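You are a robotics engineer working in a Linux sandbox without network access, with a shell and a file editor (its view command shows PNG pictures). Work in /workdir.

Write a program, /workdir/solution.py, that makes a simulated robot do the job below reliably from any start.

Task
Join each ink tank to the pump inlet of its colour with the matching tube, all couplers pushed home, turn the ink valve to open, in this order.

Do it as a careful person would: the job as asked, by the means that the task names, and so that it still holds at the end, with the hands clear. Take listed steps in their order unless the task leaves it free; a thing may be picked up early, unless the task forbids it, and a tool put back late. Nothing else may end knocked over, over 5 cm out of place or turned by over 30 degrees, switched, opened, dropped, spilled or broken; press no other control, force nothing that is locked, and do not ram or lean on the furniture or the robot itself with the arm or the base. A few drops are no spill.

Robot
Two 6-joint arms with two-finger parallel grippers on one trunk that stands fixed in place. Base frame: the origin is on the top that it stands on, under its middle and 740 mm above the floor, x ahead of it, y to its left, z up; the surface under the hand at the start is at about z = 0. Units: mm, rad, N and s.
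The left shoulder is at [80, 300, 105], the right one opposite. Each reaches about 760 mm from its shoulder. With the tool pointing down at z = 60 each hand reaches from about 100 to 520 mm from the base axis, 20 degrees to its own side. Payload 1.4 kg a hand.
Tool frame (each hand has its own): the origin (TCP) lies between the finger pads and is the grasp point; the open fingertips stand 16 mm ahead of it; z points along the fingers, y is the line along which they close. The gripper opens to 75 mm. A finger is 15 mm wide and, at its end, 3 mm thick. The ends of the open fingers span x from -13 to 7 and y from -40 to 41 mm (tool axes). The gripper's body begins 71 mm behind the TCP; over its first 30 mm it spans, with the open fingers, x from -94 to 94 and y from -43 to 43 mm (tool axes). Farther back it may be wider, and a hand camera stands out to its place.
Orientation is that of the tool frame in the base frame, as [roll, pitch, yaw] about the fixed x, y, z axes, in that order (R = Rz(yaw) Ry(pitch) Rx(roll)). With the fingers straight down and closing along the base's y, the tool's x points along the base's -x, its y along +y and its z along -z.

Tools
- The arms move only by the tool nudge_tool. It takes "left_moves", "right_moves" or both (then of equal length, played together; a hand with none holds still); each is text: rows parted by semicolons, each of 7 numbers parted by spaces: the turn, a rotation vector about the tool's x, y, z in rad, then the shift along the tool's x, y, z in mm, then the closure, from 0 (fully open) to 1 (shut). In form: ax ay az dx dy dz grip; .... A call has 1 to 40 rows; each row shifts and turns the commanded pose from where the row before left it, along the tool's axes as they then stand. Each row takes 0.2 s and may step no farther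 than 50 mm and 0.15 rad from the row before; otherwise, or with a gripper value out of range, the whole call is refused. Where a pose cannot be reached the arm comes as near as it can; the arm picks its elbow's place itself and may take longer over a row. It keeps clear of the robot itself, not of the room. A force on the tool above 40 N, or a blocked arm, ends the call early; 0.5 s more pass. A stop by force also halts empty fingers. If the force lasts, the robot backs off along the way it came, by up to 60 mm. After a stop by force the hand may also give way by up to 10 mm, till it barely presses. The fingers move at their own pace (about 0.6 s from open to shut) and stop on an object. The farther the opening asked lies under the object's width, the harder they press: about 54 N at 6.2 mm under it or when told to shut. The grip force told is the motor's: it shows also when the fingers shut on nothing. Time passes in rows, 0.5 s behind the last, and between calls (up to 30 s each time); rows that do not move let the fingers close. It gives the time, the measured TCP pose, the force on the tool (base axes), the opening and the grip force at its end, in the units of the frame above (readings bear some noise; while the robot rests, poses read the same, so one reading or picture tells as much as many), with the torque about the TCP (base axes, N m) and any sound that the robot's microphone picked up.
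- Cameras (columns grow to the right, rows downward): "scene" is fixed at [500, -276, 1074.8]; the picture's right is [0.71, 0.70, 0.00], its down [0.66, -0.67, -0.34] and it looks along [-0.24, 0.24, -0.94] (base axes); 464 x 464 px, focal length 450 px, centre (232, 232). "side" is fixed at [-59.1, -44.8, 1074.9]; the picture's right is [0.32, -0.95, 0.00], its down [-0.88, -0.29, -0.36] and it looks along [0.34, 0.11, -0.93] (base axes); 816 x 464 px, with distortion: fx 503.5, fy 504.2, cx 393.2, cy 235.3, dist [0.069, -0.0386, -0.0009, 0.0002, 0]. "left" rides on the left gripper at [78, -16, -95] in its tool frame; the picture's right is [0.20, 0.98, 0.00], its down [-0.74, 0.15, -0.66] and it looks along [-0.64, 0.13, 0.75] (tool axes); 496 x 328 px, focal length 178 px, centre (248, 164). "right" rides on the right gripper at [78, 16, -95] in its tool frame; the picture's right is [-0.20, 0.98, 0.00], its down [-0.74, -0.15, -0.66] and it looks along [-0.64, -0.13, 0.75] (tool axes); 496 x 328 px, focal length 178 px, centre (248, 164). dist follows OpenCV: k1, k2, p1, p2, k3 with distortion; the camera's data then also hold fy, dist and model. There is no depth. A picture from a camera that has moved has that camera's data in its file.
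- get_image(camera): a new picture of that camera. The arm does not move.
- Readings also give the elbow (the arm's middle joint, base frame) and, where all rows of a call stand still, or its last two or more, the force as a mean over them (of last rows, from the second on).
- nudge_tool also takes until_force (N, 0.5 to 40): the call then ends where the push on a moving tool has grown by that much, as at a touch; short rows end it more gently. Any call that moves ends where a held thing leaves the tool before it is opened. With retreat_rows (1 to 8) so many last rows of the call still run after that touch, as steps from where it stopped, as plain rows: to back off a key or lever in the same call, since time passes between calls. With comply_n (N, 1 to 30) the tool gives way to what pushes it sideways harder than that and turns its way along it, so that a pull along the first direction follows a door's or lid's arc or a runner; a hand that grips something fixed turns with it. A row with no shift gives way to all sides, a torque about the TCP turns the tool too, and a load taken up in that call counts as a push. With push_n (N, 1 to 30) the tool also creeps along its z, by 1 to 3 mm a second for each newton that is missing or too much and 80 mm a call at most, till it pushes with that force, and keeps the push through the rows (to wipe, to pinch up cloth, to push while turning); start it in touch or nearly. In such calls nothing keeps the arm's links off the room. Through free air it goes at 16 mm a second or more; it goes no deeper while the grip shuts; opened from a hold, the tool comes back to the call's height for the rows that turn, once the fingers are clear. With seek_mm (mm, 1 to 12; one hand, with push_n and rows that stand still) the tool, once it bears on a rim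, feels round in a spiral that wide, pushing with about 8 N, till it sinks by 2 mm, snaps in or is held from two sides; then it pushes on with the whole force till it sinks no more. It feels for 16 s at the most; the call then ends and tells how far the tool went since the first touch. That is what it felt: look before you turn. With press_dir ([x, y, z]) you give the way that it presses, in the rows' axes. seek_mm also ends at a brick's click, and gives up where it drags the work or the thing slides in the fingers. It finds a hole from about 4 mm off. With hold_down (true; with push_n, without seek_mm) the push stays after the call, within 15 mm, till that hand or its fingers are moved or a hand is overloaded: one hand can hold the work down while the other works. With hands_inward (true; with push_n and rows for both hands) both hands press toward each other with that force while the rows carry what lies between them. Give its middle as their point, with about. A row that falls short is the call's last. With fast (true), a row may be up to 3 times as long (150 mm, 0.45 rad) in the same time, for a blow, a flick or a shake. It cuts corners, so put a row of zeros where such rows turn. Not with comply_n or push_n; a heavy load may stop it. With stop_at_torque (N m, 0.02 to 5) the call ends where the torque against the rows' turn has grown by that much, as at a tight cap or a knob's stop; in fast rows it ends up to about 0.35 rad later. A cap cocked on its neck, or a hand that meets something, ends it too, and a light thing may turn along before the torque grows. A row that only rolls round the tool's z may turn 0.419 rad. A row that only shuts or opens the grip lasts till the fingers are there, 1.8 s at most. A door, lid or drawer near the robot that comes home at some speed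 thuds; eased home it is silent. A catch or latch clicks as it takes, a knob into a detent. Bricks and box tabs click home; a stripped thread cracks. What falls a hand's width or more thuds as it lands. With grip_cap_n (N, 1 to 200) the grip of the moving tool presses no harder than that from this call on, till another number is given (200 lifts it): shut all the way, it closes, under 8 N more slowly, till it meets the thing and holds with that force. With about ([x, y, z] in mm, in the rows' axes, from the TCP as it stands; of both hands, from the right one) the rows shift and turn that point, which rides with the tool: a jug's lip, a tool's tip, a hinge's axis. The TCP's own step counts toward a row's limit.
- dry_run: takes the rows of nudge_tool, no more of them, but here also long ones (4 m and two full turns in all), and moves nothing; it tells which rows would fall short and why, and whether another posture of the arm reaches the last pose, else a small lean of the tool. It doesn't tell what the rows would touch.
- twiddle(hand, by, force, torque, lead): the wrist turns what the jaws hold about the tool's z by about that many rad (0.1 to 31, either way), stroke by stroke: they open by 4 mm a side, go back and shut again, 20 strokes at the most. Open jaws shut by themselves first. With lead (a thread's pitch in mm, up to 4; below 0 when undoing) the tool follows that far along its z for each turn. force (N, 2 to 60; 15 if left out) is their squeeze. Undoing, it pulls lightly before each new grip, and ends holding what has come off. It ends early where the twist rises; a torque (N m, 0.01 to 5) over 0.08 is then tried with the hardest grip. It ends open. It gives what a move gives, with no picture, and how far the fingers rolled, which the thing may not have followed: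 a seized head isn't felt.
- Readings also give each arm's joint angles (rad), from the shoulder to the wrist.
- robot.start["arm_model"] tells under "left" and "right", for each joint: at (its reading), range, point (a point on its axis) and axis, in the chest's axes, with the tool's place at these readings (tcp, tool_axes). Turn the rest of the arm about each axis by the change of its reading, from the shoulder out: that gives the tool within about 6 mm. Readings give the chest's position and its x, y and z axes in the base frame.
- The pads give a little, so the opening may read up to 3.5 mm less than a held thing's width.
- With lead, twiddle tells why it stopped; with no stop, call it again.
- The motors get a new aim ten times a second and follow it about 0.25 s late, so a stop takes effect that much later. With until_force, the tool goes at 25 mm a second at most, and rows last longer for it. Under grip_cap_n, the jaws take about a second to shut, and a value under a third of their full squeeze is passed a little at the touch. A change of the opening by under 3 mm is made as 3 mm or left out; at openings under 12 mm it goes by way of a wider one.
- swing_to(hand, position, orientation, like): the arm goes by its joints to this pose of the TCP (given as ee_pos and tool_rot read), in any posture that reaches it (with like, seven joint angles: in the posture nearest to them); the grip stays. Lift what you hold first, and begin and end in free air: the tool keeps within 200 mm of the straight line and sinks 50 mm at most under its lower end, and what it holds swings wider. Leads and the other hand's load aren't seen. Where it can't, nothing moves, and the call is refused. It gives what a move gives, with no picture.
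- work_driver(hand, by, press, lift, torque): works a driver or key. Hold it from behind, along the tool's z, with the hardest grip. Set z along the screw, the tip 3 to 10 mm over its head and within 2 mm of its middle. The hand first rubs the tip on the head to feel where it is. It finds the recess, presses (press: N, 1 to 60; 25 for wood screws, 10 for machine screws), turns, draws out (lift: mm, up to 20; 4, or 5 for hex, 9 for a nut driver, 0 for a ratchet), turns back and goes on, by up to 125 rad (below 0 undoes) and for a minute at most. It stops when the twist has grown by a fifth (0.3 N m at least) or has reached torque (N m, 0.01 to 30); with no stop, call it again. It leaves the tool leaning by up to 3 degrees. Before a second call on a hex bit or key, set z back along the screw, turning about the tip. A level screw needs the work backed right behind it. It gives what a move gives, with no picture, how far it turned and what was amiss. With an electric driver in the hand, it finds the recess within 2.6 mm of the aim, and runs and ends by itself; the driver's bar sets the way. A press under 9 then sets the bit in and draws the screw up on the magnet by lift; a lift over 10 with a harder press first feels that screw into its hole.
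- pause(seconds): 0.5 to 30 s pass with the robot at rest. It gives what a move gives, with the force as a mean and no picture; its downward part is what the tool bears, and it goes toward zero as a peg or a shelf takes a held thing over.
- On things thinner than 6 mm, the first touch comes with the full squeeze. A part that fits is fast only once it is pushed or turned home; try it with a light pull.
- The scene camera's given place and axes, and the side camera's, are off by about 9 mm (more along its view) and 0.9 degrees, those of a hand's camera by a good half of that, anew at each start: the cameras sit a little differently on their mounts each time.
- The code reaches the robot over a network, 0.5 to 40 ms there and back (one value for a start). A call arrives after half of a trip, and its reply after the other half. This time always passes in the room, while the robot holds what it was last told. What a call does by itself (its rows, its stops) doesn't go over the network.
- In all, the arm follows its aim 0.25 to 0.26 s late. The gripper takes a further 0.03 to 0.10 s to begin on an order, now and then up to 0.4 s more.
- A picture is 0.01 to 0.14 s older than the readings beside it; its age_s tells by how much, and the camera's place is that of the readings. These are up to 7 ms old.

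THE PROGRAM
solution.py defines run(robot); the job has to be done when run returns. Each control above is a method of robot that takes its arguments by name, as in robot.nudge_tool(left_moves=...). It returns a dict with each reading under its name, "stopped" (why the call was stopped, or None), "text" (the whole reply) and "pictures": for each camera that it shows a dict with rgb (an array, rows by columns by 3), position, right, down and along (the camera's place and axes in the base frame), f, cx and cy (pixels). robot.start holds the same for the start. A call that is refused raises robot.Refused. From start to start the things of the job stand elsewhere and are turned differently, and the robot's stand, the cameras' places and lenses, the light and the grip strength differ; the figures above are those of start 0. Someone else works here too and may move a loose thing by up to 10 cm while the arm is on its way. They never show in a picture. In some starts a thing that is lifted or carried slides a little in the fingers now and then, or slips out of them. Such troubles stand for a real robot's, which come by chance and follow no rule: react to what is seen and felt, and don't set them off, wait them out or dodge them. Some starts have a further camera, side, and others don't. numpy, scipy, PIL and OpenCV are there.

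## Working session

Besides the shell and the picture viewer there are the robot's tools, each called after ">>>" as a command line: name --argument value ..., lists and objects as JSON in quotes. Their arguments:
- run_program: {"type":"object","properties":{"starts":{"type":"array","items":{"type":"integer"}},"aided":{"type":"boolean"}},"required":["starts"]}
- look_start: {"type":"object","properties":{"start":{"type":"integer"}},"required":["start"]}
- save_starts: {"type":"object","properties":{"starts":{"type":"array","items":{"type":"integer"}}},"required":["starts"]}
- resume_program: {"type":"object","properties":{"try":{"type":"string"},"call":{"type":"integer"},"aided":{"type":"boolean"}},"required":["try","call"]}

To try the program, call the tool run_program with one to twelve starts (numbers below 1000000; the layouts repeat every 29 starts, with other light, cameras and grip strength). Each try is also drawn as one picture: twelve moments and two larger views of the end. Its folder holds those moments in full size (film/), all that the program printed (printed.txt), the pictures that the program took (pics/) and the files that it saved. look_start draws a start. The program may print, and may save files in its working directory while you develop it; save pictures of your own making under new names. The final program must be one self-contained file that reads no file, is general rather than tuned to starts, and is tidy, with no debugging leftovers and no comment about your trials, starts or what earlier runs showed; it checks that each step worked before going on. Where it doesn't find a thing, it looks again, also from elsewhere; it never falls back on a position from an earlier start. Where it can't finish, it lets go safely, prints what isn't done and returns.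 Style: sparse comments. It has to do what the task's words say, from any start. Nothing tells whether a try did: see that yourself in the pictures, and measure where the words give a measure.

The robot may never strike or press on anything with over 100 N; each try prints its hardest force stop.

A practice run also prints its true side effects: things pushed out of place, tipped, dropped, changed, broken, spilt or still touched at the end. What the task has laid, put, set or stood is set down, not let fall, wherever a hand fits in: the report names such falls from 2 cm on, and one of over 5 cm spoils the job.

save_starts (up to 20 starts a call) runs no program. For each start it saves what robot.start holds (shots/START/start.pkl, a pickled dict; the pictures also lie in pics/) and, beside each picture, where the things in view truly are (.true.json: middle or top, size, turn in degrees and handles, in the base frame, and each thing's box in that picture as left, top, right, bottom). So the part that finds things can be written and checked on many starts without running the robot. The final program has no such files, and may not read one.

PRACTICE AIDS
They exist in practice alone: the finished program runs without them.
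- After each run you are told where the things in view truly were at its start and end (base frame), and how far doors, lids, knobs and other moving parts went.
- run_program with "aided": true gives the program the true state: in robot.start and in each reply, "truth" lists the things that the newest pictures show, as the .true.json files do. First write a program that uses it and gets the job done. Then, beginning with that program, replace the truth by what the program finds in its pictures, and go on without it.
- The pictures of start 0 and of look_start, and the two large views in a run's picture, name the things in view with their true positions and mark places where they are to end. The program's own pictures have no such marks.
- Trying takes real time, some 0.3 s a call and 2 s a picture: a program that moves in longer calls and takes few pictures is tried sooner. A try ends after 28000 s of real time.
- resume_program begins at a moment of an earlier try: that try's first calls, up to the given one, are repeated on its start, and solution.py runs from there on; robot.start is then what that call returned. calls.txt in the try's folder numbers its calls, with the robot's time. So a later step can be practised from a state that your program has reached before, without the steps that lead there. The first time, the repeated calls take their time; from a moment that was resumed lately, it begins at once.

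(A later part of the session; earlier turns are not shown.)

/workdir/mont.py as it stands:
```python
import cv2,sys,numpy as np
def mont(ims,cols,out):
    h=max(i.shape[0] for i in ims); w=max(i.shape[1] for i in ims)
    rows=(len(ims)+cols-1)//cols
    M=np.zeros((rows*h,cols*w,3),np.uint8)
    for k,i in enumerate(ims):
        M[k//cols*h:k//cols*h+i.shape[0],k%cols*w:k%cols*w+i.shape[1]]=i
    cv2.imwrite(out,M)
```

```bash
cd /workdir && wc -l src/*.py && cat build.sh && cat src/e_job.py
```

```text
   257 src/a_geom.py
   280 src/b_view.py
   487 src/c_coupler.py
   279 src/d_arm.py
   712 src/e_job.py
  2015 total
#!/bin/bash
# build.sh [final | experiment.py]
cd /workdir
if [ "$1" = final ]; then cat src/*.py | grep -v '#dbg$' > solution.py; else cat src/*.py dev.py $1 > solution.py; fi
python3 -m py_compile solution.py && wc -l solution.py


class Grasp(namedtuple("Grasp", "lean turn hold along slack")):
    """The hand's lean and its turn from the coupler's heading.

    The tool point hold meets the axis at along; the hand may come to rest too high by slack.
    """

    def on(self, coupler):
        tool = tool_pose((0, 0, 0), coupler.yaw + self.turn, self.lean)
        return shifted(tool, coupler.at(self.along) - tool[:3, :3] @ self.hold)


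# The gripper's body needs the greater lean to clear the tanks, and the lesser one to clear the table.
PLUG_GRASPS = [Grasp(0.63, 0, (1.5, 0, 9.5), -5, 2), Grasp(0.735, 0, (1.5, 0, 10), -8.5, 2)]
SEATED_GRASP = Grasp(0.87, 0, (1.5, 0, 9), -7, 0)
UPRIGHT_GRASPS = [Grasp(lean, 0, (1, 0, 12), -6, 4) for lean in (0.45, 0.15, -0.2)]
SHIFT_GRASPS = UPRIGHT_GRASPS + [grasp._replace(turn=np.pi, along=-3) for grasp in UPRIGHT_GRASPS]
TUBE_GRASPS = [Grasp(lean, turn, (1, 0, 12), 0, 3) for lean in (0.15, 0.4, 0.58) for turn in (0, np.pi)]

# "plug" takes a coupler to its socket, if need be by way of a rest on the table, where the hand takes a new grasp.
# "shift" lays it at a spot, for a better grasp. "drag" pulls a piece of a tube over the table to a spot, to get
# its couplers into the open.
Step = namedtuple("Step", "kind arm part grasp spot socket rest new_grasp", defaults=[None] * 3)
# Side is 1 if the socket is the left one of its colour, else -1. Other is the coupler at the tube's other end.
Task = namedtuple("Task", "end other socket side")


def plug_pose(held, socket, offset=(0, 0, 0), lean=0.0):
    """The tool pose that brings the held coupler's nose to the socket's mouth, plus an offset and more lean."""
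    turn = tool_pose((0, 0, 0), 0, np.arctan2(held.axis[2], -held.axis[0]))[:3, :3]
    turn = rot(-Y * lean) @ rot(np.cross(turn @ held.axis, X)) @ turn
    return pose(turn, socket_at(socket) + offset - turn @ held.at(NOSE_END))


def extra_lean(panel, held, socket, most):
    """The least lean that keeps the hand clear when the held coupler is home, or None."""
    for lean in np.arange(0, most, 0.01):
        if panel.clearance(plug_pose(held, socket, X * HOME_DEPTH, lean)) > 4:
            return lean
    return None


def intrusion(arches, coupler):
    """How deep couplers lie in the ground taken by tubes that hang between these pairs of sockets."""
    deepest = np.full(coupler.centre.shape[:-1], -99.0)
    for sockets, (along, margin) in itertools.product(arches, ((-10, 36), (NOSE_END, 18))):
        half = np.ptp(SOCKET_Y[sockets]) / 2
        depth = np.sqrt(max(2 * (TUBE_LENGTH / np.pi) ** 2 - half ** 2, 0))
        x, y, _ = (coupler.at(along) - (HOME_DEPTH - NOSE_END + TAIL_END, SOCKET_Y[sockets].mean(), 0)).T
        share = (abs(np.minimum(x, 0) / (depth + margin)) ** 2.2 + abs(y / (half + margin)) ** 2.2) ** (1 / 2.2)
        deepest = np.maximum(deepest, (1 - share) * (min(depth, half) + margin))
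    return deepest


def sprung(anchor, place, side):
    """A coupler at this place, turned as the tube from the anchor turns it."""
    x, y, _ = place - anchor.centre
    bow = np.interp(np.hypot(x, y), (60, 180, 240, 300), (1.57, 1.22, 1.08, 0.6))
    return Coupler(anchor.colour, place, heading(np.arctan2(y, x) - side * bow))


def landing(task):
    """About where the tube's other coupler comes to lie when the first one is plugged."""
    x, y, _ = task.other.centre - socket_at(task.socket)
    place = np.array([np.clip(x, -195, -75), SOCKET_Y[task.socket] - task.side * np.clip(-task.side * y, 120, 200), BODY_R])
    return sprung(seated(task.end.colour, task.socket), place, -task.side)


def nearest_first(arms, y):
    return sorted(arms, key=lambda arm: -arm.side * (y + arm.model[7]))


def check_hold(arm):
    if not 11 < arm.opening < 16:
        raise Trouble(f"the {arm.name} hand does not hold the coupler")


class Insertion:
    """Feels for a socket's mouth with the held coupler, and pushes the coupler home."""

    # Force, its downward share (which spares the wrist), added lean and added yaw.
    PUSHES = ((16, 0.35, 0, 0), (20, 0.35, 0, 0), (23, 0.35, 0.02, 0), (23, 0.15, 0, 0), (26, 0.35, 0.05, 0),
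              (26, 0.3, 0.02, 0.05), (26, 0.3, 0.02, -0.05), (26, 0.3, -0.04, 0), (28, 0.35, 0.08, 0))

    def __init__(self, arm, held, socket, lean):
        self.arm, self.held, self.socket, self.lean = arm, held, socket, lean
        self.tip, self.turn = held.at(NOSE_END), self.target(0, 0, 0)[:3, :3]
        self.grid = lattice(*[np.arange(-6, 6.1, 0.5)] * 2)
        radius = np.linalg.norm(self.grid, axis=-1)
        self.belief = np.exp(-radius ** 2 / 3) + 0.05 * np.exp(-radius ** 2 / 18)
        self.depths, arm.snapped = [], False

    def target(self, *offset):
        return plug_pose(self.held, self.socket, offset, self.lean)

    def nose(self, tool):
        return carry(tool, self.tip) - socket_at(self.socket)

    def push(self, force, down=0.15, lean=0.0, yaw=0.0):
        self.arm.press(self.tip, rot((0, -lean, yaw)) @ self.turn, force * (X - down * Z))
        note('    push', force, self.nose(self.arm.tool), wrench(self.arm, self.tip), 'SNAP' * self.arm.snapped)  #dbg

    def drive(self):
        """Pushes harder and harder till the coupler snaps in. Fails if the nose slides off instead."""
        start, drift = self.nose(self.arm.tool), 0
        for force, down, lean, yaw in self.PUSHES:
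            if not self.arm.snapped and drift < 7.5:
                self.push(force, down, lean, yaw)
                drift = np.linalg.norm((self.nose(self.arm.tool) - start)[1:])
        self.push(12)
        self.push(0)
        if drift >= 7.5 and not self.arm.snapped:
            raise Stopped(f"the {self.held.colour} coupler slid off its socket")

    def touch(self):
        """Tries the likeliest place of the mouth. Tells whether the coupler is in the socket."""
        arm, face = self.arm, np.median(self.depths or [1.5])
        # The nose rides up a little as the push begins.
        aim = self.grid.reshape(-1, 2)[np.argmax(cv2.GaussianBlur(self.belief, (0, 0), 2.5))] - (0, 0.5)
        arm.move(self.target(face - 15.5, *aim), self.target(face - 6.5, *aim), pace=4)
        miss = np.clip(self.nose(arm.tool)[1:] - aim, -6, 6)
        arm.move(self.target(face, *(aim - miss)), pace=2.5, free=False)
        note('   touch', aim, miss, self.nose(arm.tool))  #dbg
        check_hold(arm)
        self.push(5)
        first = self.nose(arm.tool)[0]
        if first > face + 7.5:
            self.push(0)
            raise Trouble(f"the {self.held.colour} coupler has turned in the fingers")
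        self.push(11)
        seen = self.nose(arm.loaded_tool(X * 11))
        note('    seen', seen)  #dbg
        if self.nose(arm.tool)[0] > first + 2.8 or seen[0] > face + 4.5:
            self.drive()
            if arm.snapped or self.nose(arm.tool)[0] > face + 4.5:
                return True
        else:
            self.push(0)
        self.belief *= 1 - 0.85 * np.exp(-(np.linalg.norm(self.grid - seen[1:], axis=-1) / 1.7) ** 4)
        self.depths.append(np.clip(seen[0], -10, 4))
        arm.move(shifted(arm.tool, -12 * X), pace=6)
        return False


class Planner:
    """Chooses the next step from what a set of views shows. The greater its daring, the less room it asks for."""

    def __init__(self, arms, panel, views, history, daring):
        self.arms, self.panel, self.history, self.daring = arms, panel, history, daring
        self.scene = Scene(views, panel)
        self.untied = [tube for tube in self.scene.tubes if not tube.plugged]
        self.hanging = [panel.sockets(colour) for colour in COLOURS if not panel.free(colour)]
        self.feet = np.array([arm.foot for arm in arms])
        self.pluggers, self.effort = cache(self.pluggers), cache(self.effort)

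    def tries(self, tube, kind):
        return sum(step.kind == kind for step in self.history[tube.colour])

    def can_grasp(self, arm, grasp, part, skip, leeway=3):
        tool = grasp.on(part)
        return (self.scene.obstruction(tool, skip) < grasp.slack + leeway * self.daring ** 2
                and self.panel.clearance(tool) > 1 and arm.reaches(tool, shifted(tool, Z * 50)))

    def pluggers(self, socket):
        """The arms and grasps with which a coupler can be pushed into this socket."""
        found, model = [], Coupler(None, (0, 0, 0), X)
        for arm, grasp in itertools.product(nearest_first(self.arms, SOCKET_Y[socket]), PLUG_GRASPS):
            held = model.moved(inv(grasp.on(model)))
            lean = extra_lean(self.panel, held, socket, 0.045)
            tool = plug_pose(held, socket, X * HOME_DEPTH, lean or 0)
            if lean is not None and arm.reaches(tool, shifted(tool, (-60, 0, 50))):
                found.append((arm, grasp))
        return found

    def holds(self, grasps, part, skip):
        return [(arm, grasp) for arm in nearest_first(self.arms, part.centre[1]) for grasp in grasps
                if self.can_grasp(arm, grasp, part, skip)]

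    def unease(self, coupler, arches, skip):
        """What speaks against leaving couplers where they are."""
        x, y, _ = coupler.centre.T
        cramped = np.maximum(260 - flat_gaps(coupler.centre, self.feet).min(1).reshape(np.shape(x)), 0)
        return (2.5 * np.clip(intrusion(arches, coupler) + 12, 0, 70) + 40 * self.scene.crowding(coupler, skip)
                + cramped / 2 + np.maximum(-225 - x, 0) + np.maximum(abs(y) - 480, 0))

    def plugs(self, task):
        for arm, grasp in self.pluggers(task.socket):
            if self.can_grasp(arm, grasp, task.end, self.scene.near(task.end, 30)):
                yield Step("plug", arm, task.end, grasp, landing(task), task.socket)

    def rests(self, task, skip):
        """Places on the way to the socket where a held coupler can be set down, best first."""
        mouth, rated = socket_at(task.socket), []
        for x, y in itertools.product(range(-85, -250, -20), range(-180, 181, 30)):
            free = sprung(task.other, np.array([x, mouth[1] + y, BODY_R]), task.side)
            way = free.apart(task.end) + np.linalg.norm(free.centre - mouth)
            for yaw in np.arange(-1.2, 1.3, 0.4) if 60 < free.apart(task.other) < 270 else ():
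                rest, strain = Coupler(free.colour, free.centre, heading(yaw)), abs(wrapped(yaw - free.yaw))
                rated.append((way / 5 + 25 * strain ** 2 + 10 * abs(yaw) + 80 * self.scene.crowding(rest, skip), rest))
        return [rest for _, rest in sorted(rated, key=lambda entry: entry[0])[:250]]

    def plugs_with_rest(self, task):
        moving = self.scene.near(task.end, TUBE_LENGTH / 2)
        holds = self.holds(UPRIGHT_GRASPS, task.end, self.scene.near(task.end, 30))
        ways = [(arm, grasp, new) for arm, new in self.pluggers(task.socket) for holder, grasp in holds if holder is arm]
        for rest in self.rests(task, moving) if ways else ():
            for arm, grasp, new in ways:
                if self.can_grasp(arm, new, rest, moving, 0) and self.can_grasp(arm, grasp, rest, moving, 0):
                    yield Step("plug", arm, task.end, grasp, landing(task), task.socket, rest, new)

    def spots(self, task, skip):
        """Places to lay a coupler, best first: those from which it can be plugged, however the tube turns it."""
        anchor, rated = task.other.centre, []
        tried = [task.end] + [step.spot for step in self.history[task.end.colour] if step.kind == "shift"]
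        for x, apart in itertools.product(range(-85, -230, -20), range(60, 280, 20)):
            spot = sprung(task.other, np.array([x, anchor[1] + task.side * apart, BODY_R]), task.side)
            span, haul = spot.apart(task.other), np.linalg.norm(spot.centre - socket_at(task.socket))
            if span < 275 and spot.apart(task.end) > 35:
                rated.append((self.unease(spot, self.hanging, skip) + haul / 10 + max(span - 220, 0) / 2 + 15 * abs(spot.yaw)
                              + sum(max(60 - spot.apart(other), 0) for other in tried), spot))
        rated.sort(key=lambda entry: entry[0])
        holds = list(itertools.product({arm: 0 for arm, _ in self.pluggers(task.socket)}, UPRIGHT_GRASPS))
        for turns in ((0.3, -0.3), (0,)):
            for _, spot in rated[:60]:
                outcomes = [spot.nudged(np.r_[0, 0, 0, 0, 0, turn]) for turn in turns]
                if all(any(self.can_grasp(*hold, outcome, skip) for hold in holds) for outcome in outcomes):
                    yield spot

    def shifts(self, task):
        coupler, moving = task.end, self.scene.near(task.end, TUBE_LENGTH / 2)
        holds = self.holds(SHIFT_GRASPS, coupler, self.scene.near(coupler, 30))
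        for spot in self.spots(task, moving) if holds else ():
            for share, (arm, grasp) in itertools.product((1, 0.6), holds):
                laid = Coupler(spot.colour, spot.centre, heading(share * spot.yaw))
                if self.can_grasp(arm, grasp, laid, moving):
                    yield Step("shift", arm, coupler, grasp, laid)
                    break

    def berths(self, tube, piece, arches):
        """Goals to drag a piece to, with how its couplers' lot changes and how far they turn as they trail it."""
        skip, free_ends = self.scene.near(piece), tube.ends[len(tube.plugged):]
        trailing = [end for end in free_ends if abs(end.station - piece.station) < TUBE_LENGTH / 2 + 35]
        if not trailing:
            return []
        goals = lattice(np.arange(-360, -120, 20), piece.centre[1] + np.arange(-240, 241, 20), (TUBE_R,)).reshape(-1, 3)
        pulls, lead = goals - piece.centre, piece.centre - np.mean([end.centre for end in trailing], 0)
        lengths = np.hypot(*pulls.T[:2])
        angles = wrapped(np.arctan2(pulls[:, 1], pulls[:, 0]) - np.arctan2(lead[1], lead[0]))
        turns = angles - 2 * np.arctan(np.tan(angles / 2) * np.exp(-lengths / np.linalg.norm(lead)))
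        middle = abs(piece.station - TUBE_LENGTH / 2) / 2 if len(trailing) == 2 else 25
        costs, turned = lengths / 12 + 30 * abs(turns) + middle, rot(np.outer(turns, Z))
        for end in trailing:
            outcomes = Coupler(end.colour, goals + turned @ (end.centre - piece.centre), turned @ end.axis)
            costs += self.unease(outcomes, arches, skip) - self.unease(end, arches, skip)
        for places in (goals, goals - pulls / 3, goals - 2 * pulls / 3, goals - turned @ lead / 2):
            costs += 10 * self.scene.crowding(Coupler(piece.colour, places, turned @ piece.axis), skip)
        good = (lengths > 35) & (abs(angles) < 1.4) & (flat_gaps(goals, self.feet).min(1) > 175)
        good &= ~self.scene.fenced(piece, goals)
        for anchor in tube.plugged:
< truncated lines 273-419 >
...rms, y), key=lambda arm: arm.parked or arm.side * (y + arm.model[7]) < -40)
        y += arm.model[7]
        return self.look_along(arm, [(-195, y - 90, 140), (-85, y - 30, 135), (-140, y + 30, 130), (-195, y + 90, 140)])

    def choose(self, steps):
        """The first of the steps that the arm can get to without meeting the robot itself, or None."""
        for step in steps:
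            if self.use(step.arm).clears_itself(*step.arm.route(step.grasp.on(step.part))):
                return step
            note('  refused', step.kind, step.arm.name, cs(step.part))  #dbg
        return None

    @staticmethod
    def approach(step, find):
        """Brings the open fingers round the step's part, finding it anew on the way down. Returns it."""
        arm, part = step.arm, step.part
        for height in (45, 20):
            above_it = shifted(step.grasp.on(part), Z * height - 8 * part.axis * np.cos(step.grasp.turn))
            if height == 45:
                arm.travel(above_it, GRASP_OPENING)
            else:
                arm.move(above_it, pace=15)
            miss = arm.tool[:3, 3] - above_it[:3, 3]
            part = find(arm.look(), part)
            if part is None:
                raise Trouble(f"the {step.part.colour} tube is not where it was seen")
            note('  pre', height, cs(part), miss)  #dbg
            mark(part)  #dbg
        arm.settle(step.grasp.on(part), np.clip(0.6 * miss, -1.5, 1.5))
        return part

    def pick(self, arm, coupler, grasp):
        """Takes up the coupler that lies between the fingers. Returns it in the tool frame.

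        A bent tube can tip it up; so on a second try a light grip first slides down its sides and presses it flat.
        """
        if any(step.kind == "plug" for step in self.history[coupler.colour][:-1]):
            coupler = coupler.laid()
            arm.move(shifted(grasp.on(coupler), Z * 4), pace=4)
            arm.set_opening(0, LIGHT_SQUEEZE)
            note('  light', arm.opening, arm.squeeze, dg(difference(arm.tool, grasp.on(coupler))))  #dbg
            arm.look()  #dbg
            arm.move(shifted(grasp.on(coupler), -Z), pace=2, free=False)
            note('  flat', arm.opening, arm.squeeze, dg(difference(arm.tool, grasp.on(coupler))))  #dbg
            arm.look()  #dbg
        arm.set_opening(0)
        note('  closed', arm.opening, cs(coupler.moved(inv(arm.tool))))  #dbg
        check_hold(arm)
        held = coupler.moved(inv(arm.tool))
        arm.move(shifted(arm.tool, Z * (CARRY_Z - coupler.centre[2])), pace=15)
        check_hold(arm)
        return Coupler(held.colour, held.centre * [1, 0, 1], unit(held.axis * [1, 0, 1]))

    def drag(self, step):
        """The grip is so light that the tube slips before it can pull a plugged coupler out."""
        arm, goal = step.arm, step.grasp.on(step.spot)
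        self.approach(step, refit_piece)
        arm.set_opening(0, LIGHT_SQUEEZE)
        note('  pinched', arm.opening, arm.squeeze)  #dbg
        if arm.opening > 8:
            # The fingertips may be rubbing on the table.
            arm.set_opening(0, 4 * LIGHT_SQUEEZE)
            note('  pinched', arm.opening, arm.squeeze)  #dbg
            arm.set_opening(0, LIGHT_SQUEEZE)
            note('  pinched', arm.opening, arm.squeeze)  #dbg
        if arm.opening > 8:
            raise Trouble(f"the {arm.name} hand holds more than the tube")
        arm.move(shifted(arm.tool, Z * DRAG_Z), shifted(goal, Z * DRAG_Z), pace=15)
        arm.move(shifted(goal, Z * 5), pace=4)
        note('  dragged', arm.opening, arm.squeeze)  #dbg

    @staticmethod
    def bring(arm, held, target):
        """Carries the coupler, low and clear of the plugged ones, to a tool pose."""
        def on_the_way(tool):
            coupler = held.moved(tool)
            return shifted(tool, (min(0, CARRY_X - NOSE_END - coupler.centre[0]), 0, CARRY_Z - coupler.centre[2]))

        arm.move(*arm.sweep(on_the_way(arm.tool), on_the_way(target)), target, pace=20)

    def measure(self, arm, held, socket):
        """Finds the coupler in the fingers against the table, else against the dark face. None if it is not plain."""
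        fits = []
        for offset, leans in (((CARRY_X, 0, 18), (-0.45, -0.3, -0.15)), ((-45, 0, 6), ())):
            targets = (plug_pose(held, socket, offset, lean) for lean in leans)
            clear = (target for target in targets if arm.reaches(target) and self.panel.clearance(target) > 6)
            self.bring(arm, held, next(clear, plug_pose(held, socket, offset)))
            check_hold(arm)
            fits.append(fit_held(arm.look(), held))
            note('  held', cs(held), '->', cs(fits[-1]), arm.opening)  #dbg
            mark(fits[-1].moved(arm.tool))  #dbg
            if fits[-1].quality > 0.5:
                break
        best = max(fits, key=lambda fit: fit.quality)
        return best if best.quality > 0.42 else None

    def plug(self, arm, held, socket):
        for again in (False, True):
            found = self.measure(arm, held, socket)
            if again and not found:
                break
            held = found or held
            lean = extra_lean(self.panel, held, socket, 0.095)
            if lean is None:
                raise Trouble("the hand would touch a tank")
            insertion = Insertion(arm, held, socket, lean)
            arm.move(insertion.target(-40, 0, 8), insertion.target(-16, 0, 0), pace=15)
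            arm.look()
            with suppress(Stopped):
                if any(insertion.touch() for _ in range(8)):
                    return
                break
            check_hold(arm)
            arm.move(shifted(arm.tool, -25 * X), pace=8)
        raise Trouble(f"the {held.colour} coupler does not go in")

    def push_home(self, arm, socket, depth):
        """Takes a new hold of a coupler that is in its socket, and pushes it in."""
        coupler = seated(self.panel.colours[socket], socket, depth)
        tool = SEATED_GRASP.on(coupler)
        self.use(arm).travel(shifted(tool, (-15, 0, 30)), GRASP_OPENING)
        arm.look()
        arm.settle(tool)
        arm.set_opening(0)
        try:
            check_hold(arm)
            Insertion(arm, coupler.moved(inv(arm.tool)), socket, 0).drive()
        finally:
            self.let_go(arm)
        self.silent[socket] = 0 if arm.snapped else max(self.silent[socket] - 1, 0)

    def lay(self, arm, held, grasp, spot, gap):
        """Lowers the held coupler to a gap above the spot. If it has turned in the fingers, that saves it a kink."""
        tool = grasp.on(spot)
        tool = shifted(tool, Z * max(0, spot.centre[2] + gap - held.moved(tool).centre[2]))
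        self.bring(arm, held, shifted(tool, Z * 25))
        arm.move(tool, pace=8, free=False)

    def regrasp(self, arm, held, grasp):
        """Takes another grasp of a coupler that has been set down; the loosened fingers keep it from swinging."""
        laid = held.moved(arm.tool).laid(REST_CREEP)
        arm.set_opening(LOOSE_OPENING)
        arm.settle(grasp.on(laid))
        arm.look()  #dbg
        return self.pick(arm, laid, grasp)

    @staticmethod
    def let_go(arm):
        arm.set_opening(max(GRASP_OPENING, arm.opening + 8 * (arm.grip == 1)))
        back = -arm.tool[:3, 2] * [1, 1, 0]
        arm.move(shifted(arm.tool, 18 * back + 14 * Z), shifted(arm.tool, 40 * back + 50 * Z), pace=12)

    def take(self, step):
        """Does a step. If it fails, a coupler that is in the hand goes back to where it lay."""
        note('STEP', step.kind, step.arm.name, cs(step.part), 'to', step.socket is not None and SOCKET_Y[step.socket], np.array(step.grasp[:2]), cs(step.spot), step.rest and 'REST ' + cs(step.rest), 't', step.arm.reply['t'])  #dbg
        arm, history = self.use(step.arm), self.history[step.part.colour]
        history.append(step)
        try:
            if step.kind == "drag":
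                self.drag(step)
                return
            held = self.pick(arm, self.approach(step, refit), step.grasp)
            if step.kind == "shift":
                self.lay(arm, held, step.grasp, step.spot, 4)
                return
            if step.rest:
                self.lay(arm, held, step.grasp, step.rest, 1)
                step = step._replace(part=step.rest, grasp=step.new_grasp)
                held = self.regrasp(arm, held, step.grasp)
            self.plug(arm, held, step.socket)
            self.panel.plugged.add(step.socket)
            history.clear()
        except Trouble:
            if step.kind != "drag" and arm.grip == 1 and arm.opening > 2 and arm.tool[2, 3] > step.part.centre[2] + 22:
                self.lay(arm, step.part.moved(inv(step.grasp.on(step.part))), step.grasp, step.part, 11)
            raise
        finally:
            self.let_go(arm)
        self.silent[step.socket] = 0 if arm.snapped else 3
        if not arm.snapped:
            self.push_home(arm, step.socket, HOME_DEPTH - 2)

    def all_home(self):
        """Looks at every socket, and pushes in a coupler that stands out. Tells whether all were home."""
        views, sound = self.survey(), True
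        for socket in sorted(self.panel.plugged):
            for some in itertools.chain([views], self.close_views(socket)):
                out = standing_out(some, self.panel.colours[socket], socket)
                if out is not None and out < 0.4:
                    break
            note('  seat', socket, self.panel.colours[socket], out, len(some) * (some is not views))  #dbg
            if self.silent[socket] or out is not None and out >= 0.4:
                arm = nearest_first(self.arms, SOCKET_Y[socket])[0]
                self.push_home(arm, socket, HOME_DEPTH - max(out or 0, 0))
                sound &= not arm.snapped and not self.silent[socket]
        return sound and not self.unjoined()

    def unjoined(self):
        return [colour for colour in COLOURS if self.panel.free(colour)]

    def next_step(self, last):
        """Goes on with the tube of the last step if a glance shows how, else plans from the whole table."""
        colour = last and last.part.colour
        if last and len(self.history[colour]) < 3 and (len(self.panel.free(colour)) == 1 or last.kind == "shift"):
            planner = Planner(self.arms, self.panel, self.glance((last.part if last.socket in self.panel.free(colour) else last.spot).centre[1]), self.history, 0)
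            step = self.choose(itertools.takewhile(lambda step: step.kind != "drag", planner.steps([colour])))
            planned(planner, step)  #dbg
            if step:
                return step
        for variant, daring in enumerate((0, 0, 1, 2)):
            views = self.survey(variant + sum(map(len, self.history.values())) // 6)
            begun = [colour for colour in COLOURS if len(self.panel.free(colour)) == 1]
            tried = max(len(self.history[colour]) for colour in self.unjoined())
            planner = Planner(self.arms, self.panel, views, self.history, min(max(daring, tried // 4), 2))
            step = self.choose(planner.steps(begun if begun and daring < 2 else self.unjoined()))
            planned(planner, step)  #dbg
            if step:
                return step
        return None

    def join_tubes(self):
        step = None
        for _ in range(60):
            try:
                if not self.unjoined() and self.all_home():
                    return
                if self.unjoined():
                    step = self.next_step(step)
                    if step is None:
                        break
                    self.take(step)
            except Trouble as trouble:
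                print(f"Trying again: {trouble}.")
                note('TROUBLE', trouble)  #dbg
        missing = ", ".join(self.unjoined())
        raise Trouble(f"these tubes are not joined: {missing}" if missing else "a coupler may not be home")

    def find_lever(self, arm):
        for x, y, z in ((-40, 20, 170), (-60, 0, 150), (-20, 35, 180), (-40, -20, 170)):
            for view in self.look_from(arm, [(x, y * arm.side, z)]):
                bearing = lever_bearing(view)
                note('  lever', bearing and np.degrees(bearing))  #dbg
                if bearing is not None:
                    return bearing
        raise Trouble("the valve's lever was not found")

    def lever_hand(self):
        """An arm, and a turn of its tool, with which the fingertips can follow the lever."""
        places = [HUB + LEVER_REACH * heading(bearing) + Z * z for bearing in (-0.9, -2, -3) for z in (0, 35)]
        for lean, arm, yaw in itertools.product((0.45, 0.6, 0.75), self.arms[::-1], (0.35, 0, 0.7)):
            tools = [tool_pose(place, -arm.side * yaw, lean) for place in places]
            if arm.reaches(*tools) and min(map(self.panel.clearance, tools)) > 5:
                return arm, tools[0][:3, :3]
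        raise Trouble("the valve is out of reach")

    def push_lever(self, arm, turn, bearing):
        """Pushes the lever round with the shut fingers till it meets its stop."""
        def place(angle):
            return HUB + LEVER_REACH * heading(angle) - 1.5 * Z

        def angle_now():
            return bearing_of(carry(arm.tool, pad) - HUB)

        pad, force = Z * 12, 0
        start = pose(turn, place(bearing + 0.6) - turn @ pad)
        arm.travel(shifted(start, Z * 35), 0)
        arm.move(start, pace=8)
        for _ in range(30):
            angle = angle_now()
            arm.press(pad, turn, force * heading(angle - 0.1 - np.pi / 2), place(angle - 0.15) - carry(arm.tool, pad))
            note('    turn', force, np.degrees(angle_now()).round(), carry(arm.tool, pad), wrench(arm, pad), arm.reply['text'].split('left_ee')[0][:80], arm.reply['text'].split('chest axes')[-1][50:150])  #dbg
            if angle - angle_now() < 0.06:
                force += 1.5
            if force > (6 if angle < LEVER_OPEN + 0.5 else 14) or angle < LEVER_OPEN:
                break
        arm.press(pad, turn, 0 * X)
        back = pose(turn, place(angle_now() + 0.3) - turn @ pad)
        arm.move(back, shifted(back, Z * 45), pace=10)

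    def open_valve(self):
        arm, turn = self.lever_hand()
        for _ in range(5):
            bearing = self.find_lever(arm)
            if bearing < LEVER_OPEN + 0.08:
                return
            try:
                self.push_lever(arm, turn, bearing)
            except Stopped:
                arm.move(shifted(arm.tool, Z * 45))
        raise Trouble("the valve does not turn")


def run(robot):
    job = Job(robot)
    try:
        job.find_panel()
        job.join_tubes()
        job.open_valve()
    except (Trouble, robot.Refused) as trouble:
        print(f"Not done: {trouble}; the valve is not open.")
        note('FAILED', trouble)  #dbg
    for arm in job.arms:
        try:
            arm.park()
        except (Trouble, robot.Refused) as trouble:
            print(f"The {arm.name} arm is not drawn back: {trouble}.")
```

```bash
cd /workdir && sed -n 268,425p src/e_job.py
```

```text
        for cost, piece, spot in sorted(rated, key=lambda entry: entry[0])[:400]:
            for arm, grasp in holds[piece] if cost < worst else ():
                skip = self.scene.near(piece)
                if self.can_grasp(arm, grasp, spot, skip):
                    way = [shifted(tool, Z * DRAG_Z) for tool in between(grasp.on(piece), grasp.on(spot), 12)]
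                    if arm.reaches(*way) and all(self.scene.obstruction(tool, skip) < 3 for tool in way):
                        note('  berth', f'{cost:.0f}', piece.station)  #dbg
                        yield Step("drag", arm, piece, grasp, spot)
                        break

    def tasks(self, tube):
        """What is left to do for a tube; its left end is for the left socket."""
        free, (first, second) = self.panel.free(tube.colour), tube.ends
        if len(free) == 1:
            return [Task(second, first, free[0], np.sign(SOCKET_Y[free[0]] - first.centre[1]))]
        if np.cross(first.axis + second.axis + X / 2, first.centre - second.centre)[2] < 0:
            first, second = second, first
        return [Task(first, second, free[0], 1), Task(second, first, free[1], -1)]

    def risk(self, task, arches):
        """What speaks against beginning a tube with this task while these arches hang."""
        reach, landed = socket_at(task.socket) - task.other.centre, landing(task)
        (last,) = set(self.panel.sockets(landed.colour)) - {task.socket}
        twists = [np.arccos(landed.axis @ unit((landed.centre - arm.foot) * [1, 1, 0])) for arm, _ in self.pluggers(last)]
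        return (np.interp(-task.side * reach[1], (-30, 30), (0, 150)) + max(np.linalg.norm(reach) - 200, 0) / 8
                + np.interp(intrusion(arches, landed), (0, 30), (0, 100)) + np.interp(min(twists, default=3), (1.2, 2), (0, 60)))

    def covers(self, tube, other):
        """Whether the tube, once joined, would hang over a coupler of the other one."""
        return tube is not other and any(intrusion([self.panel.sockets(tube.colour)], end) > 5 for end in other.ends)

    def effort(self, tube, earlier):
        """What it takes to join a tube after these others; one that they would cover is dragged aside first."""
        if any(self.covers(other, tube) for other in earlier):
            return 80 + np.interp(flat_gaps([end.centre for end in tube.ends], self.feet).min(), (260, 340), (50, 0))
        arches = self.hanging + [self.panel.sockets(other.colour) for other in earlier]
        return min(self.risk(task, arches) for task in self.tasks(tube))

    def outlook(self, tube):
        """The least effort for the other loose tubes if this one is joined first."""
        return min(sum(self.effort(other, frozenset((tube, *order[:k]))) for k, other in enumerate(order))
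                   for order in itertools.permutations(set(self.untied) - {tube}))

    def options(self, tube):
        """Pairs of a cost and of steps that lead on with this tube. What has been tried often costs more."""
        tasks, base, covered = self.tasks(tube), 10 * len(self.history[tube.colour]), []
        risks = [0]
        if not tube.plugged:
            risks = [self.outlook(tube) + self.risk(task, self.hanging) for task in tasks]
            covered = [other for other in self.untied if self.covers(tube, other)]
        for other in covered:
            arches = [self.panel.sockets(colour) for colour in COLOURS if colour != other.colour]
            yield base + min(risks) + 45 * self.tries(other, "drag"), self.drags(other, arches, -10)
        base += 150 * len(covered) - 1000 * len(tube.plugged)
        # A loose tube with an end under an arch has to be dragged out before it is lifted.
        caught = 0 if tube.plugged else max(np.interp(intrusion(self.hanging, end), (15, 35), (0, 200)) for end in tube.ends)
        unseen = 100 * (len(tube.ends) - len(tube.plugged + tube.loose))
        for task, risk in zip(tasks, risks):
            if task.end in tube.loose and self.scene.pinning(task.end) <= self.daring:
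                cost = base + risk + caught + unseen + 15 * self.scene.crowding(task.end, self.scene.near(task.end))
                note(' option', cs(task.end), 'to', SOCKET_Y[task.socket], f'cost {cost:.0f} pin', self.scene.pinning(task.end), [o.colour for o in covered])  #dbg
                yield cost + 30 * self.tries(tube, "plug"), self.plugs(task)
                yield cost + 20 + 15 * self.tries(tube, "plug"), self.plugs_with_rest(task)
                yield cost + 50 + 25 * self.tries(tube, "shift"), self.shifts(task)
        cost = base + min(risks) + 25 * self.tries(tube, "drag")
        yield cost + 80, self.drags(tube, self.hanging, 0)
        if self.daring:
            yield cost + 200, self.drags(tube, self.hanging)

    def steps(self, colours):
        """Possible steps for tubes of these colours, best first."""
        options = [option for tube in self.scene.tubes if tube.colour in colours for option in self.options(tube)]
        for _, steps in sorted(options, key=lambda option: option[0]):
            yield from itertools.islice(steps, 3)


class Job:
    def __init__(self, robot):
        self.panel = Panel()
        self.arms = [Arm(robot, name, self.panel) for name in SIDES]
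        self.history = {colour: [] for colour in COLOURS}
        # Sockets whose coupler was not heard to snap in, with how often it may still be pushed.
        self.silent = {}

    def use(self, arm):
        for other in self.arms:
            if other is not arm:
                other.park()
        return arm

    def find_panel(self):
        for shift in SURVEY_SHIFTS:
            with suppress(Trouble):
                views = [view for arm in self.arms[::-1] for view in self.use(arm).calibrate(*shift)]
                left, right = self.arms
                note('  panel', left.model[6:8], right.model[6:8], len(left.sightings), len(right.sightings))  #dbg
                if min(len(left.sightings), len(right.sightings)) >= 3 and abs(left.model[7] - right.model[7]) < 28:
                    colours = read_colours(views)
                    if colours:
                        self.panel.colours = colours
                        return
        raise Trouble("the sockets were not found")

    def look_from(self, arm, places):
        views = []
        for place in places:
            target = arm.leant(place)
            if target is not None:
                self.use(arm).travel(target, FULL_OPENING)
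                views.append(arm.look())
        return views

    def look_along(self, arm, places):
        """Views from places given across the robot's own middle, beginning at the nearer end."""
        places = sorted(((x, y - arm.model[7], z) for x, y, z in places), key=lambda place: place[1])
        return self.look_from(arm, places[::1 if arm.tool[1, 3] < places[len(places) // 2][1] else -1])

    def close_views(self, socket):
        """More and more views of a socket from near by."""
        y, views = SOCKET_Y[socket], []
        for place in ((-60, y, 125), (-45, y + 20, 135), (-90, y - 20, 120)):
            views += self.look_from(nearest_first(self.arms, y)[0], [place])
            yield views

    def survey(self, variant=0):
        """Views of the whole table, from other places for each variant. Frees a socket that has lost its coupler."""
        back, aside = SURVEY_SHIFTS[variant % len(SURVEY_SHIFTS)]
        views = []
        for arm in sorted(self.arms, key=lambda arm: arm.parked):
            views += self.look_along(arm, [(x - back, arm.side * (y + aside), z) for x, y, z in TABLE_LOOKS])
        for socket in sorted(self.panel.plugged):
            sets = itertools.chain([views], self.close_views(socket))
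            if not any(is_plugged(some, self.panel.colours[socket], socket) for some in sets):
                note('LOST', socket)  #dbg
                self.panel.plugged.discard(socket)
        return views

    def glance(self, y):
        """Views of the table around this y."""
        arm = min(nearest_first(self.arms, y), key=lambda arm: arm.parked or arm.side * (y + arm.model[7]) < -40)
        y += arm.model[7]
        return self.look_along(arm, [(-195, y - 90, 140), (-85, y - 30, 135), (-140, y + 30, 130), (-195, y + 90, 140)])

    def choose(self, steps):
        """The first of the steps that the arm can get to without meeting the robot itself, or None."""
        for step in steps:
            if self.use(step.arm).clears_itself(*step.arm.route(step.grasp.on(step.part))):
                return step
            note('  refused', step.kind, step.arm.name, cs(step.part))  #dbg
        return None

    @staticmethod
    def approach(step, find):
        """Brings the open fingers round the step's part, finding it anew on the way down. Returns it."""
        arm, part = step.arm, step.part
        for height in (45, 20):
            above_it = shifted(step.grasp.on(part), Z * height - 8 * part.axis * np.cos(step.grasp.turn))
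            if height == 45:
```

```bash
cd /workdir && cat src/d_arm.py
```

```text
class Arm:
    """One arm: learns how its readings and its soft joints err, and moves in the panel frame."""

    def __init__(self, robot, name, panel):
        self.robot, self.name, self.side, self.panel = robot, name, SIDES[name], panel
        start = robot.start
        chest = pose(np.array(start["chest axes"]).T, start["chest position"])
        self.chain = Chain(start["arm_model"][name], chest)
        self.snapped = False
        self.read(start)
        self.mount = inv(self.chain.forward(self.q)) @ camera_pose(start["pictures"][name])
        self.command, self.grip, self.parked = self.q.copy(), 0.0, True
        self.forget()

    def read(self, reply):
        self.opening = reply[self.name + "_opening"]
        self.squeeze = reply[self.name + "_finger_force"]  #dbg
        self.reply = reply  #dbg
        self.snapped |= "snap" in reply["text"]
        turn = Rotation.from_euler("xyz", reply[self.name + "_tool_rot"]).as_matrix()
        joints = np.array(reply[self.name + "_joint angles"])[self.chain.used]
        refined = self.chain.inverse(pose(turn, reply[self.name + "_ee_pos"]), joints)
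        self.q = joints if refined is None else refined

    @staticmethod
    def panel_pose(model):
        return pose(rot(Z * model[8]), (PANEL_GUESS_X + model[6], model[7], 0))

    def predicted(self, q, model):
        return inv(self.panel_pose(model)) @ self.chain.forward(q + model[:6]) @ nudged(np.eye(4), model[9:])

    @property
    def tool(self):
        return nudged(self.predicted(self.q, self.model), self.local)

    @property
    def foot(self):
        return carry(inv(self.panel_pose(self.model)), self.chain.points[0] * [1, 1, 0])

    def elbow_room(self, q):
        """How far the hand is from its own arm's foot, column and upper arm, and from the robot's mast."""
        tool, _, (foot, shoulder, elbow, *_) = self.chain.links(q)
        limbs = np.r_[np.linspace(foot * [1, 1, 0], shoulder, 6), np.linspace(shoulder, elbow, 14)]
        gaps = cdist(carry(tool, HAND_BALLS[:, :3] * [1, self.side, 1]), limbs).min(1) - HAND_BALLS[:, 3]
        hand = carry(tool, HAND)
        return min(gaps.min(), (abs(hand - limbs[0]) - FOOT_PLATE).max(1).min(), np.hypot(*hand.T[:2]).min() - MAST_R)

    def solve(self, target, q, margin):
        """The joint readings near q at which the tool would be at the target, or None."""
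        seat = nudged(np.eye(4), self.model[9:])
        q = self.chain.inverse(self.panel_pose(self.model) @ nudged(target, -self.local) @ inv(seat),
                               q + self.model[:6], -0.6)
        if q is None:
            return None
        q = q - self.model[:6]
        return q if np.all((q > self.chain.low + margin) & (q < self.chain.high - margin)) else None

    def reaches(self, *targets):
        q = self.chain.zero
        for target in targets:
            q = self.solve(target, q, 0.06)
            if q is None or q[2] < LEAST_ELBOW or self.elbow_room(q) < 12:
                return False
        return True

    def leant(self, position):
        """The tool pose at this place with the least lean that is in reach, or None."""
        for lean in np.arange(0, 0.9, 0.1):
            tool = tool_pose(position, 0, lean)
            if self.reaches(tool) and self.panel.clearance(tool) > 8:
                return tool
        return None

    def rows(self, commands):
        last, rows = self.chain.forward(self.command), []
        for command in commands:
            target = self.chain.forward(command)
            change = difference(target, last)
            count = int(max(np.linalg.norm(change[:3]) / 48, np.linalg.norm(change[3:]) / 0.145)) + 1
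            for part in between(last, target, count):
                step, last = inv(last) @ part, part
                rows.append(" ".join(f"{v:.5f}" for v in (*rotvec(step[:3, :3]), *step[:3, 3], self.grip)))
        return rows

    def play(self, commands, free=True, **options):
        """Runs through these joint commands; free tells that nothing bears on the hand at the end."""
        rows, self.parked = self.rows(commands), False
        for first in range(0, len(rows), 40):
            reply = self.robot.nudge_tool(**{self.name + "_moves": ";".join(rows[first:first + 40])}, **options)
            self.read(reply)
            if reply["stopped"] or "out of reach" in reply["text"]:
                self.command = self.q.copy()
                note('   STOP', reply['stopped'] or reply['text'][-300:], 'snap' in reply['text'], self.tool[:3, 3])  #dbg
                raise Stopped(f"the {self.name} arm was stopped: {reply['stopped'] or 'out of reach'}")
        self.command = commands[-1]
        if free:
            self.command = self.q + np.clip(self.command - self.q, -2.2 * DEAD_BAND, 2.2 * DEAD_BAND)

    def with_room(self, target, q):
        """Joint readings near q for the target, or for a place farther out if the hand would meet the robot there."""
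        away = unit(unit((target[:3, 3] - self.foot) * [1, 1, 0]) + X)
        for distance in range(0, 100, 8):
            q = self.solve(shifted(target, distance * away), q, -0.4)
            if q is None or self.elbow_room(q) > 6:
                break
        return q

    def commands(self, targets, pace):
        """Joint commands along straight lines through the targets, ahead of them by the joints' friction."""
        last, poses, path = self.tool, [], [self.q]
        for target in targets:
            change = difference(target, last)
            count = int(max(np.linalg.norm(change[:3]), np.linalg.norm(change[3:]) * 300) / pace) + 1
            poses, last = poses + between(last, target, count), target
        for part in poses:
            solved = self.with_room(part, path[-1])
            if solved is not None:
                path += list(np.linspace(path[-1], solved, int(abs(solved - path[-1]).max() / 0.3) + 2)[1:])
        if solved is None:
            raise Trouble(f"the {self.name} arm cannot reach that pose")
        lead, rest, commands = self.command - self.q, self.q, []
        for q in path[1:]:
            moving = abs(q - rest) > 0.002
            lead = np.where(moving, np.sign(q - rest) * DEAD_BAND, np.clip(lead, -DEAD_BAND, DEAD_BAND))
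            commands.append(np.clip(q + lead, self.chain.low + 0.01, self.chain.high - 0.01))
            rest = np.where(moving, q, rest)
        return commands

    def move(self, *targets, opening=None, pace=35, free=True):
        commands = self.commands(targets, pace)
        if opening is not None:
            self.grip = 1 - opening / FULL_OPENING
        self.play(commands, free)

    def settle(self, target, miss=np.zeros(3)):
        """Eases to a pose near things, allowing for the expected miss, and corrects what is left of it."""
        for _ in range(2):
            self.move(shifted(target, -miss), pace=8, free=False)
            left = (self.tool - target)[:3, 3]
            note('  at', dg(difference(self.tool, target)), self.reply[self.name + '_wrist_force'])  #dbg
            if np.linalg.norm(left) < 1.8:
                return
            miss = miss + np.clip(0.7 * left, -2.5, 2.5)

    def sweep(self, start, end):
        """Poses from one to another that swing round the arm's foot, as its joints do."""
        def polar(tool):
            x, y, z = tool[:3, 3] - self.foot
            bearing = np.arctan2(y, x)
            return np.array([bearing, wrapped(yaw_of(tool) - bearing), lean_of(tool), np.hypot(x, y), z])

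        count, poses = int(abs(polar(end) - polar(start))[:2].max() / 0.5) + 2, []
        for bearing, turn, lean, radius, z in np.linspace(polar(start), polar(end), count)[1:-1]:
            x, y, _ = self.foot + radius * heading(bearing)
            poses.append(tool_pose((min(x, TRAVEL_X), y, z), bearing + turn, lean))
        return [start, *poses, end]

    def route(self, target):
        """Poses that lead up, across and on to the target, clear of the panel and the tubes."""
        def aloft(t, x):
            return pose(t[:3, :3], (min(t[0, 3], x), t[1, 3], max(t[2, 3], TRAVEL_Z)))

        across = self.sweep(aloft(self.tool, TRAVEL_X), aloft(target, TRAVEL_X))
        return [aloft(self.tool, np.inf), *across, aloft(target, np.inf), target]

    def travel(self, target, opening=None):
        self.move(*self.route(target), opening=opening, pace=44)

    def clears_itself(self, *targets):
        try:
            rows = self.rows(self.commands(targets, 150))
        except Trouble:
            return False
        return "short" not in self.robot.dry_run(**{self.name + "_moves": ";".join(rows[:40])})["text"]

    def park(self):
        if not self.parked:
            self.travel(inv(self.panel_pose(self.model)) @ tool_pose((260, self.side * 430, 150), 0, 0.2))
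            self.parked = True

    def set_opening(self, opening, squeeze=FULL_SQUEEZE):
        self.grip = 1 - opening / FULL_OPENING
        self.play([self.command], free=False, grip_cap_n=squeeze)

    def press(self, point, turn, force, shift=0):
        """Pushes with a point of the tool frame, at its present place plus a shift, with the tool so turned."""
        q = self.solve(pose(turn, carry(self.tool, point) + shift - turn @ point), self.q, -0.1)
        if q is None:
            raise Trouble(f"the {self.name} arm cannot push there")
        wrench = np.r_[force, np.cross(self.chain.forward(q)[:3, :3] @ point, force)]
        loaded = q + self.chain.jacobian(q).T @ wrench / STIFFNESS
        self.play(list(np.linspace(self.command, loaded, 4)[1:]), free=False)

    def picture(self):
        reply = self.robot.get_image(camera=self.name)
        self.snapped |= "snap" in reply["text"]
        view = View(reply["pictures"][self.name], self.tool @ self.mount, self.mount, self.opening)
        keep(self, view)  #dbg
        return view

    def learn(self, q, camera, information):
        """Refits joint offsets, the panel's place and the hand's seat to the sightings of the face."""
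        spread = np.linalg.inv(information + np.diag(1 / (10 * MODEL_SPREAD) ** 2)) + np.diag(MODEL_SPREAD ** 2)
        self.sightings.append((q, camera, np.linalg.inv(np.linalg.cholesky(spread))))
        kept = self.sightings[:8] + self.sightings[8:][-12:]

        def cost(model):
            misses = [weight @ difference(self.predicted(q, model) @ self.mount, seen) for q, seen, weight in kept]
            return np.r_[softened(np.ravel(misses), 2.5), model / MODEL_PRIOR]

        if len(kept) == 1:
            self.model[6:8] += (self.predicted(q, self.model) @ self.mount - camera)[:2, 3]
        self.model = least_squares(cost, self.model, x_scale=MODEL_PRIOR, max_nfev=8 if len(kept) < 8 else 3).x

    def register(self, view, q):
        """Corrects the view's camera pose from the face. Returns how many of the face's edges fit."""
        reaches = (6, 4, 2.5, 2) if len(self.sightings) >= 6 else (10, 6, 4, 2.5, 2)
        found = track_face(view, self.panel, MODEL_SPREAD * 7, reaches)
        view.tracked = bool(found)  #dbg
        if not found:
            return 0
        camera, information, edges = found
        self.learn(q, camera, information)
        expected = self.predicted(q, self.model) @ self.mount
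        gain = np.linalg.solve(information + np.diag(1 / MODEL_SPREAD ** 2), information)
        view.camera = nudged(expected, gain @ difference(camera, expected))
        self.local = difference(view.tool, self.predicted(q, self.model))
        return edges

    def look(self):
        view = self.picture()
        self.register(view, self.q)
        return view

    def loaded_tool(self, force):
        """Where the tool is while a push bends the arm."""
        view = self.picture()
        view.camera = shifted(view.camera, -force * BENDING)
        found = track_face(view, self.panel, MODEL_SPREAD * 2, (4, 2.5, 2))
        view.tracked = bool(found)  #dbg
        if found:
            view.camera = found[0]
        return view.tool

    def forget(self):
        self.model, self.local, self.sightings = np.zeros(15), np.zeros(6), []

    def register_all(self, shots, first, camera):
        """Learns the model afresh, from a guess at one view's camera pose. Returns each view's fitting edges."""
        self.forget()
        first.camera = camera
        edges = {first: self.register(first, shots[first])}
        for view in [*shots] * 2 if edges[first] else ():
            if not edges.get(view):
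                view.camera = nudged(self.predicted(shots[view], self.model), self.local) @ self.mount
                edges[view] = self.register(view, shots[view])
        note('  guess', self.model[6:8], list(map(int, edges.values())))  #dbg
        return edges

    def calibrate(self, back, aside):
        """Finds the panel from several places. Returns the views that show its face."""
        self.forget()
        shots = {}
        for x, y, z, yaw, lean in FIRST_LOOKS:
            self.move(tool_pose((x - back, self.side * (y + aside), z), self.side * yaw, lean), opening=FULL_OPENING)
            shots = {self.picture(): self.q, **shots}
        mount = find_mount([*shots], self.mount)
        self.mount = self.mount if mount is None else mount
        for view, q in shots.items():
            view.mount, view.camera = self.mount, self.predicted(q, self.model) @ self.mount
            view.hand = view.hand_mask()
        # The sockets repeat, so a single view can mislead: keep the guess that fits all views best.
        guesses = [(view, camera) for view in shots if (camera := find_face(view)) is not None]
        if not guesses:
            return []
        best = max(guesses, key=lambda guess: sum(self.register_all(shots, *guess).values()))
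        return [view for view, edges in self.register_all(shots, *best).items() if edges]
```

```bash
cd /workdir && python3 show.py 031_start4 "[606,608,612]" "(205,110,298,215)" 4; cat e10.py; cat rep.sh
```

```text
def exp(job,arm,held):
    job.history['magenta'].append(Step('plug',arm,None,None,None))
    global CAP_REAL
    CAP_REAL=1200
    job.join_tubes()
#!/bin/bash
# rep.sh NNN : short report of a batch
for d in /workdir/runs/$1_start*; do echo "== $(basename $d) $(tail -n1 $d/out.txt) steps: $(grep -c 'STEP plug' $d/out.txt)p $(grep -c 'STEP shift' $d/out.txt)s $(grep -c 'STEP drag' $d/out.txt)d $(grep -c REST $d/out.txt)r touches $(grep -c ' touch ' $d/out.txt)"; grep "TROUBLE\|STOP\|FAILED\|Error" $d/out.txt | cut -c1-130; grep " seat " $d/out.txt | awk '{printf "%s%s ", $5, ($6>0?"*":"")}'; grep " lever " $d/out.txt | awk '{printf "L%.0f ", $3}'; echo; done
```

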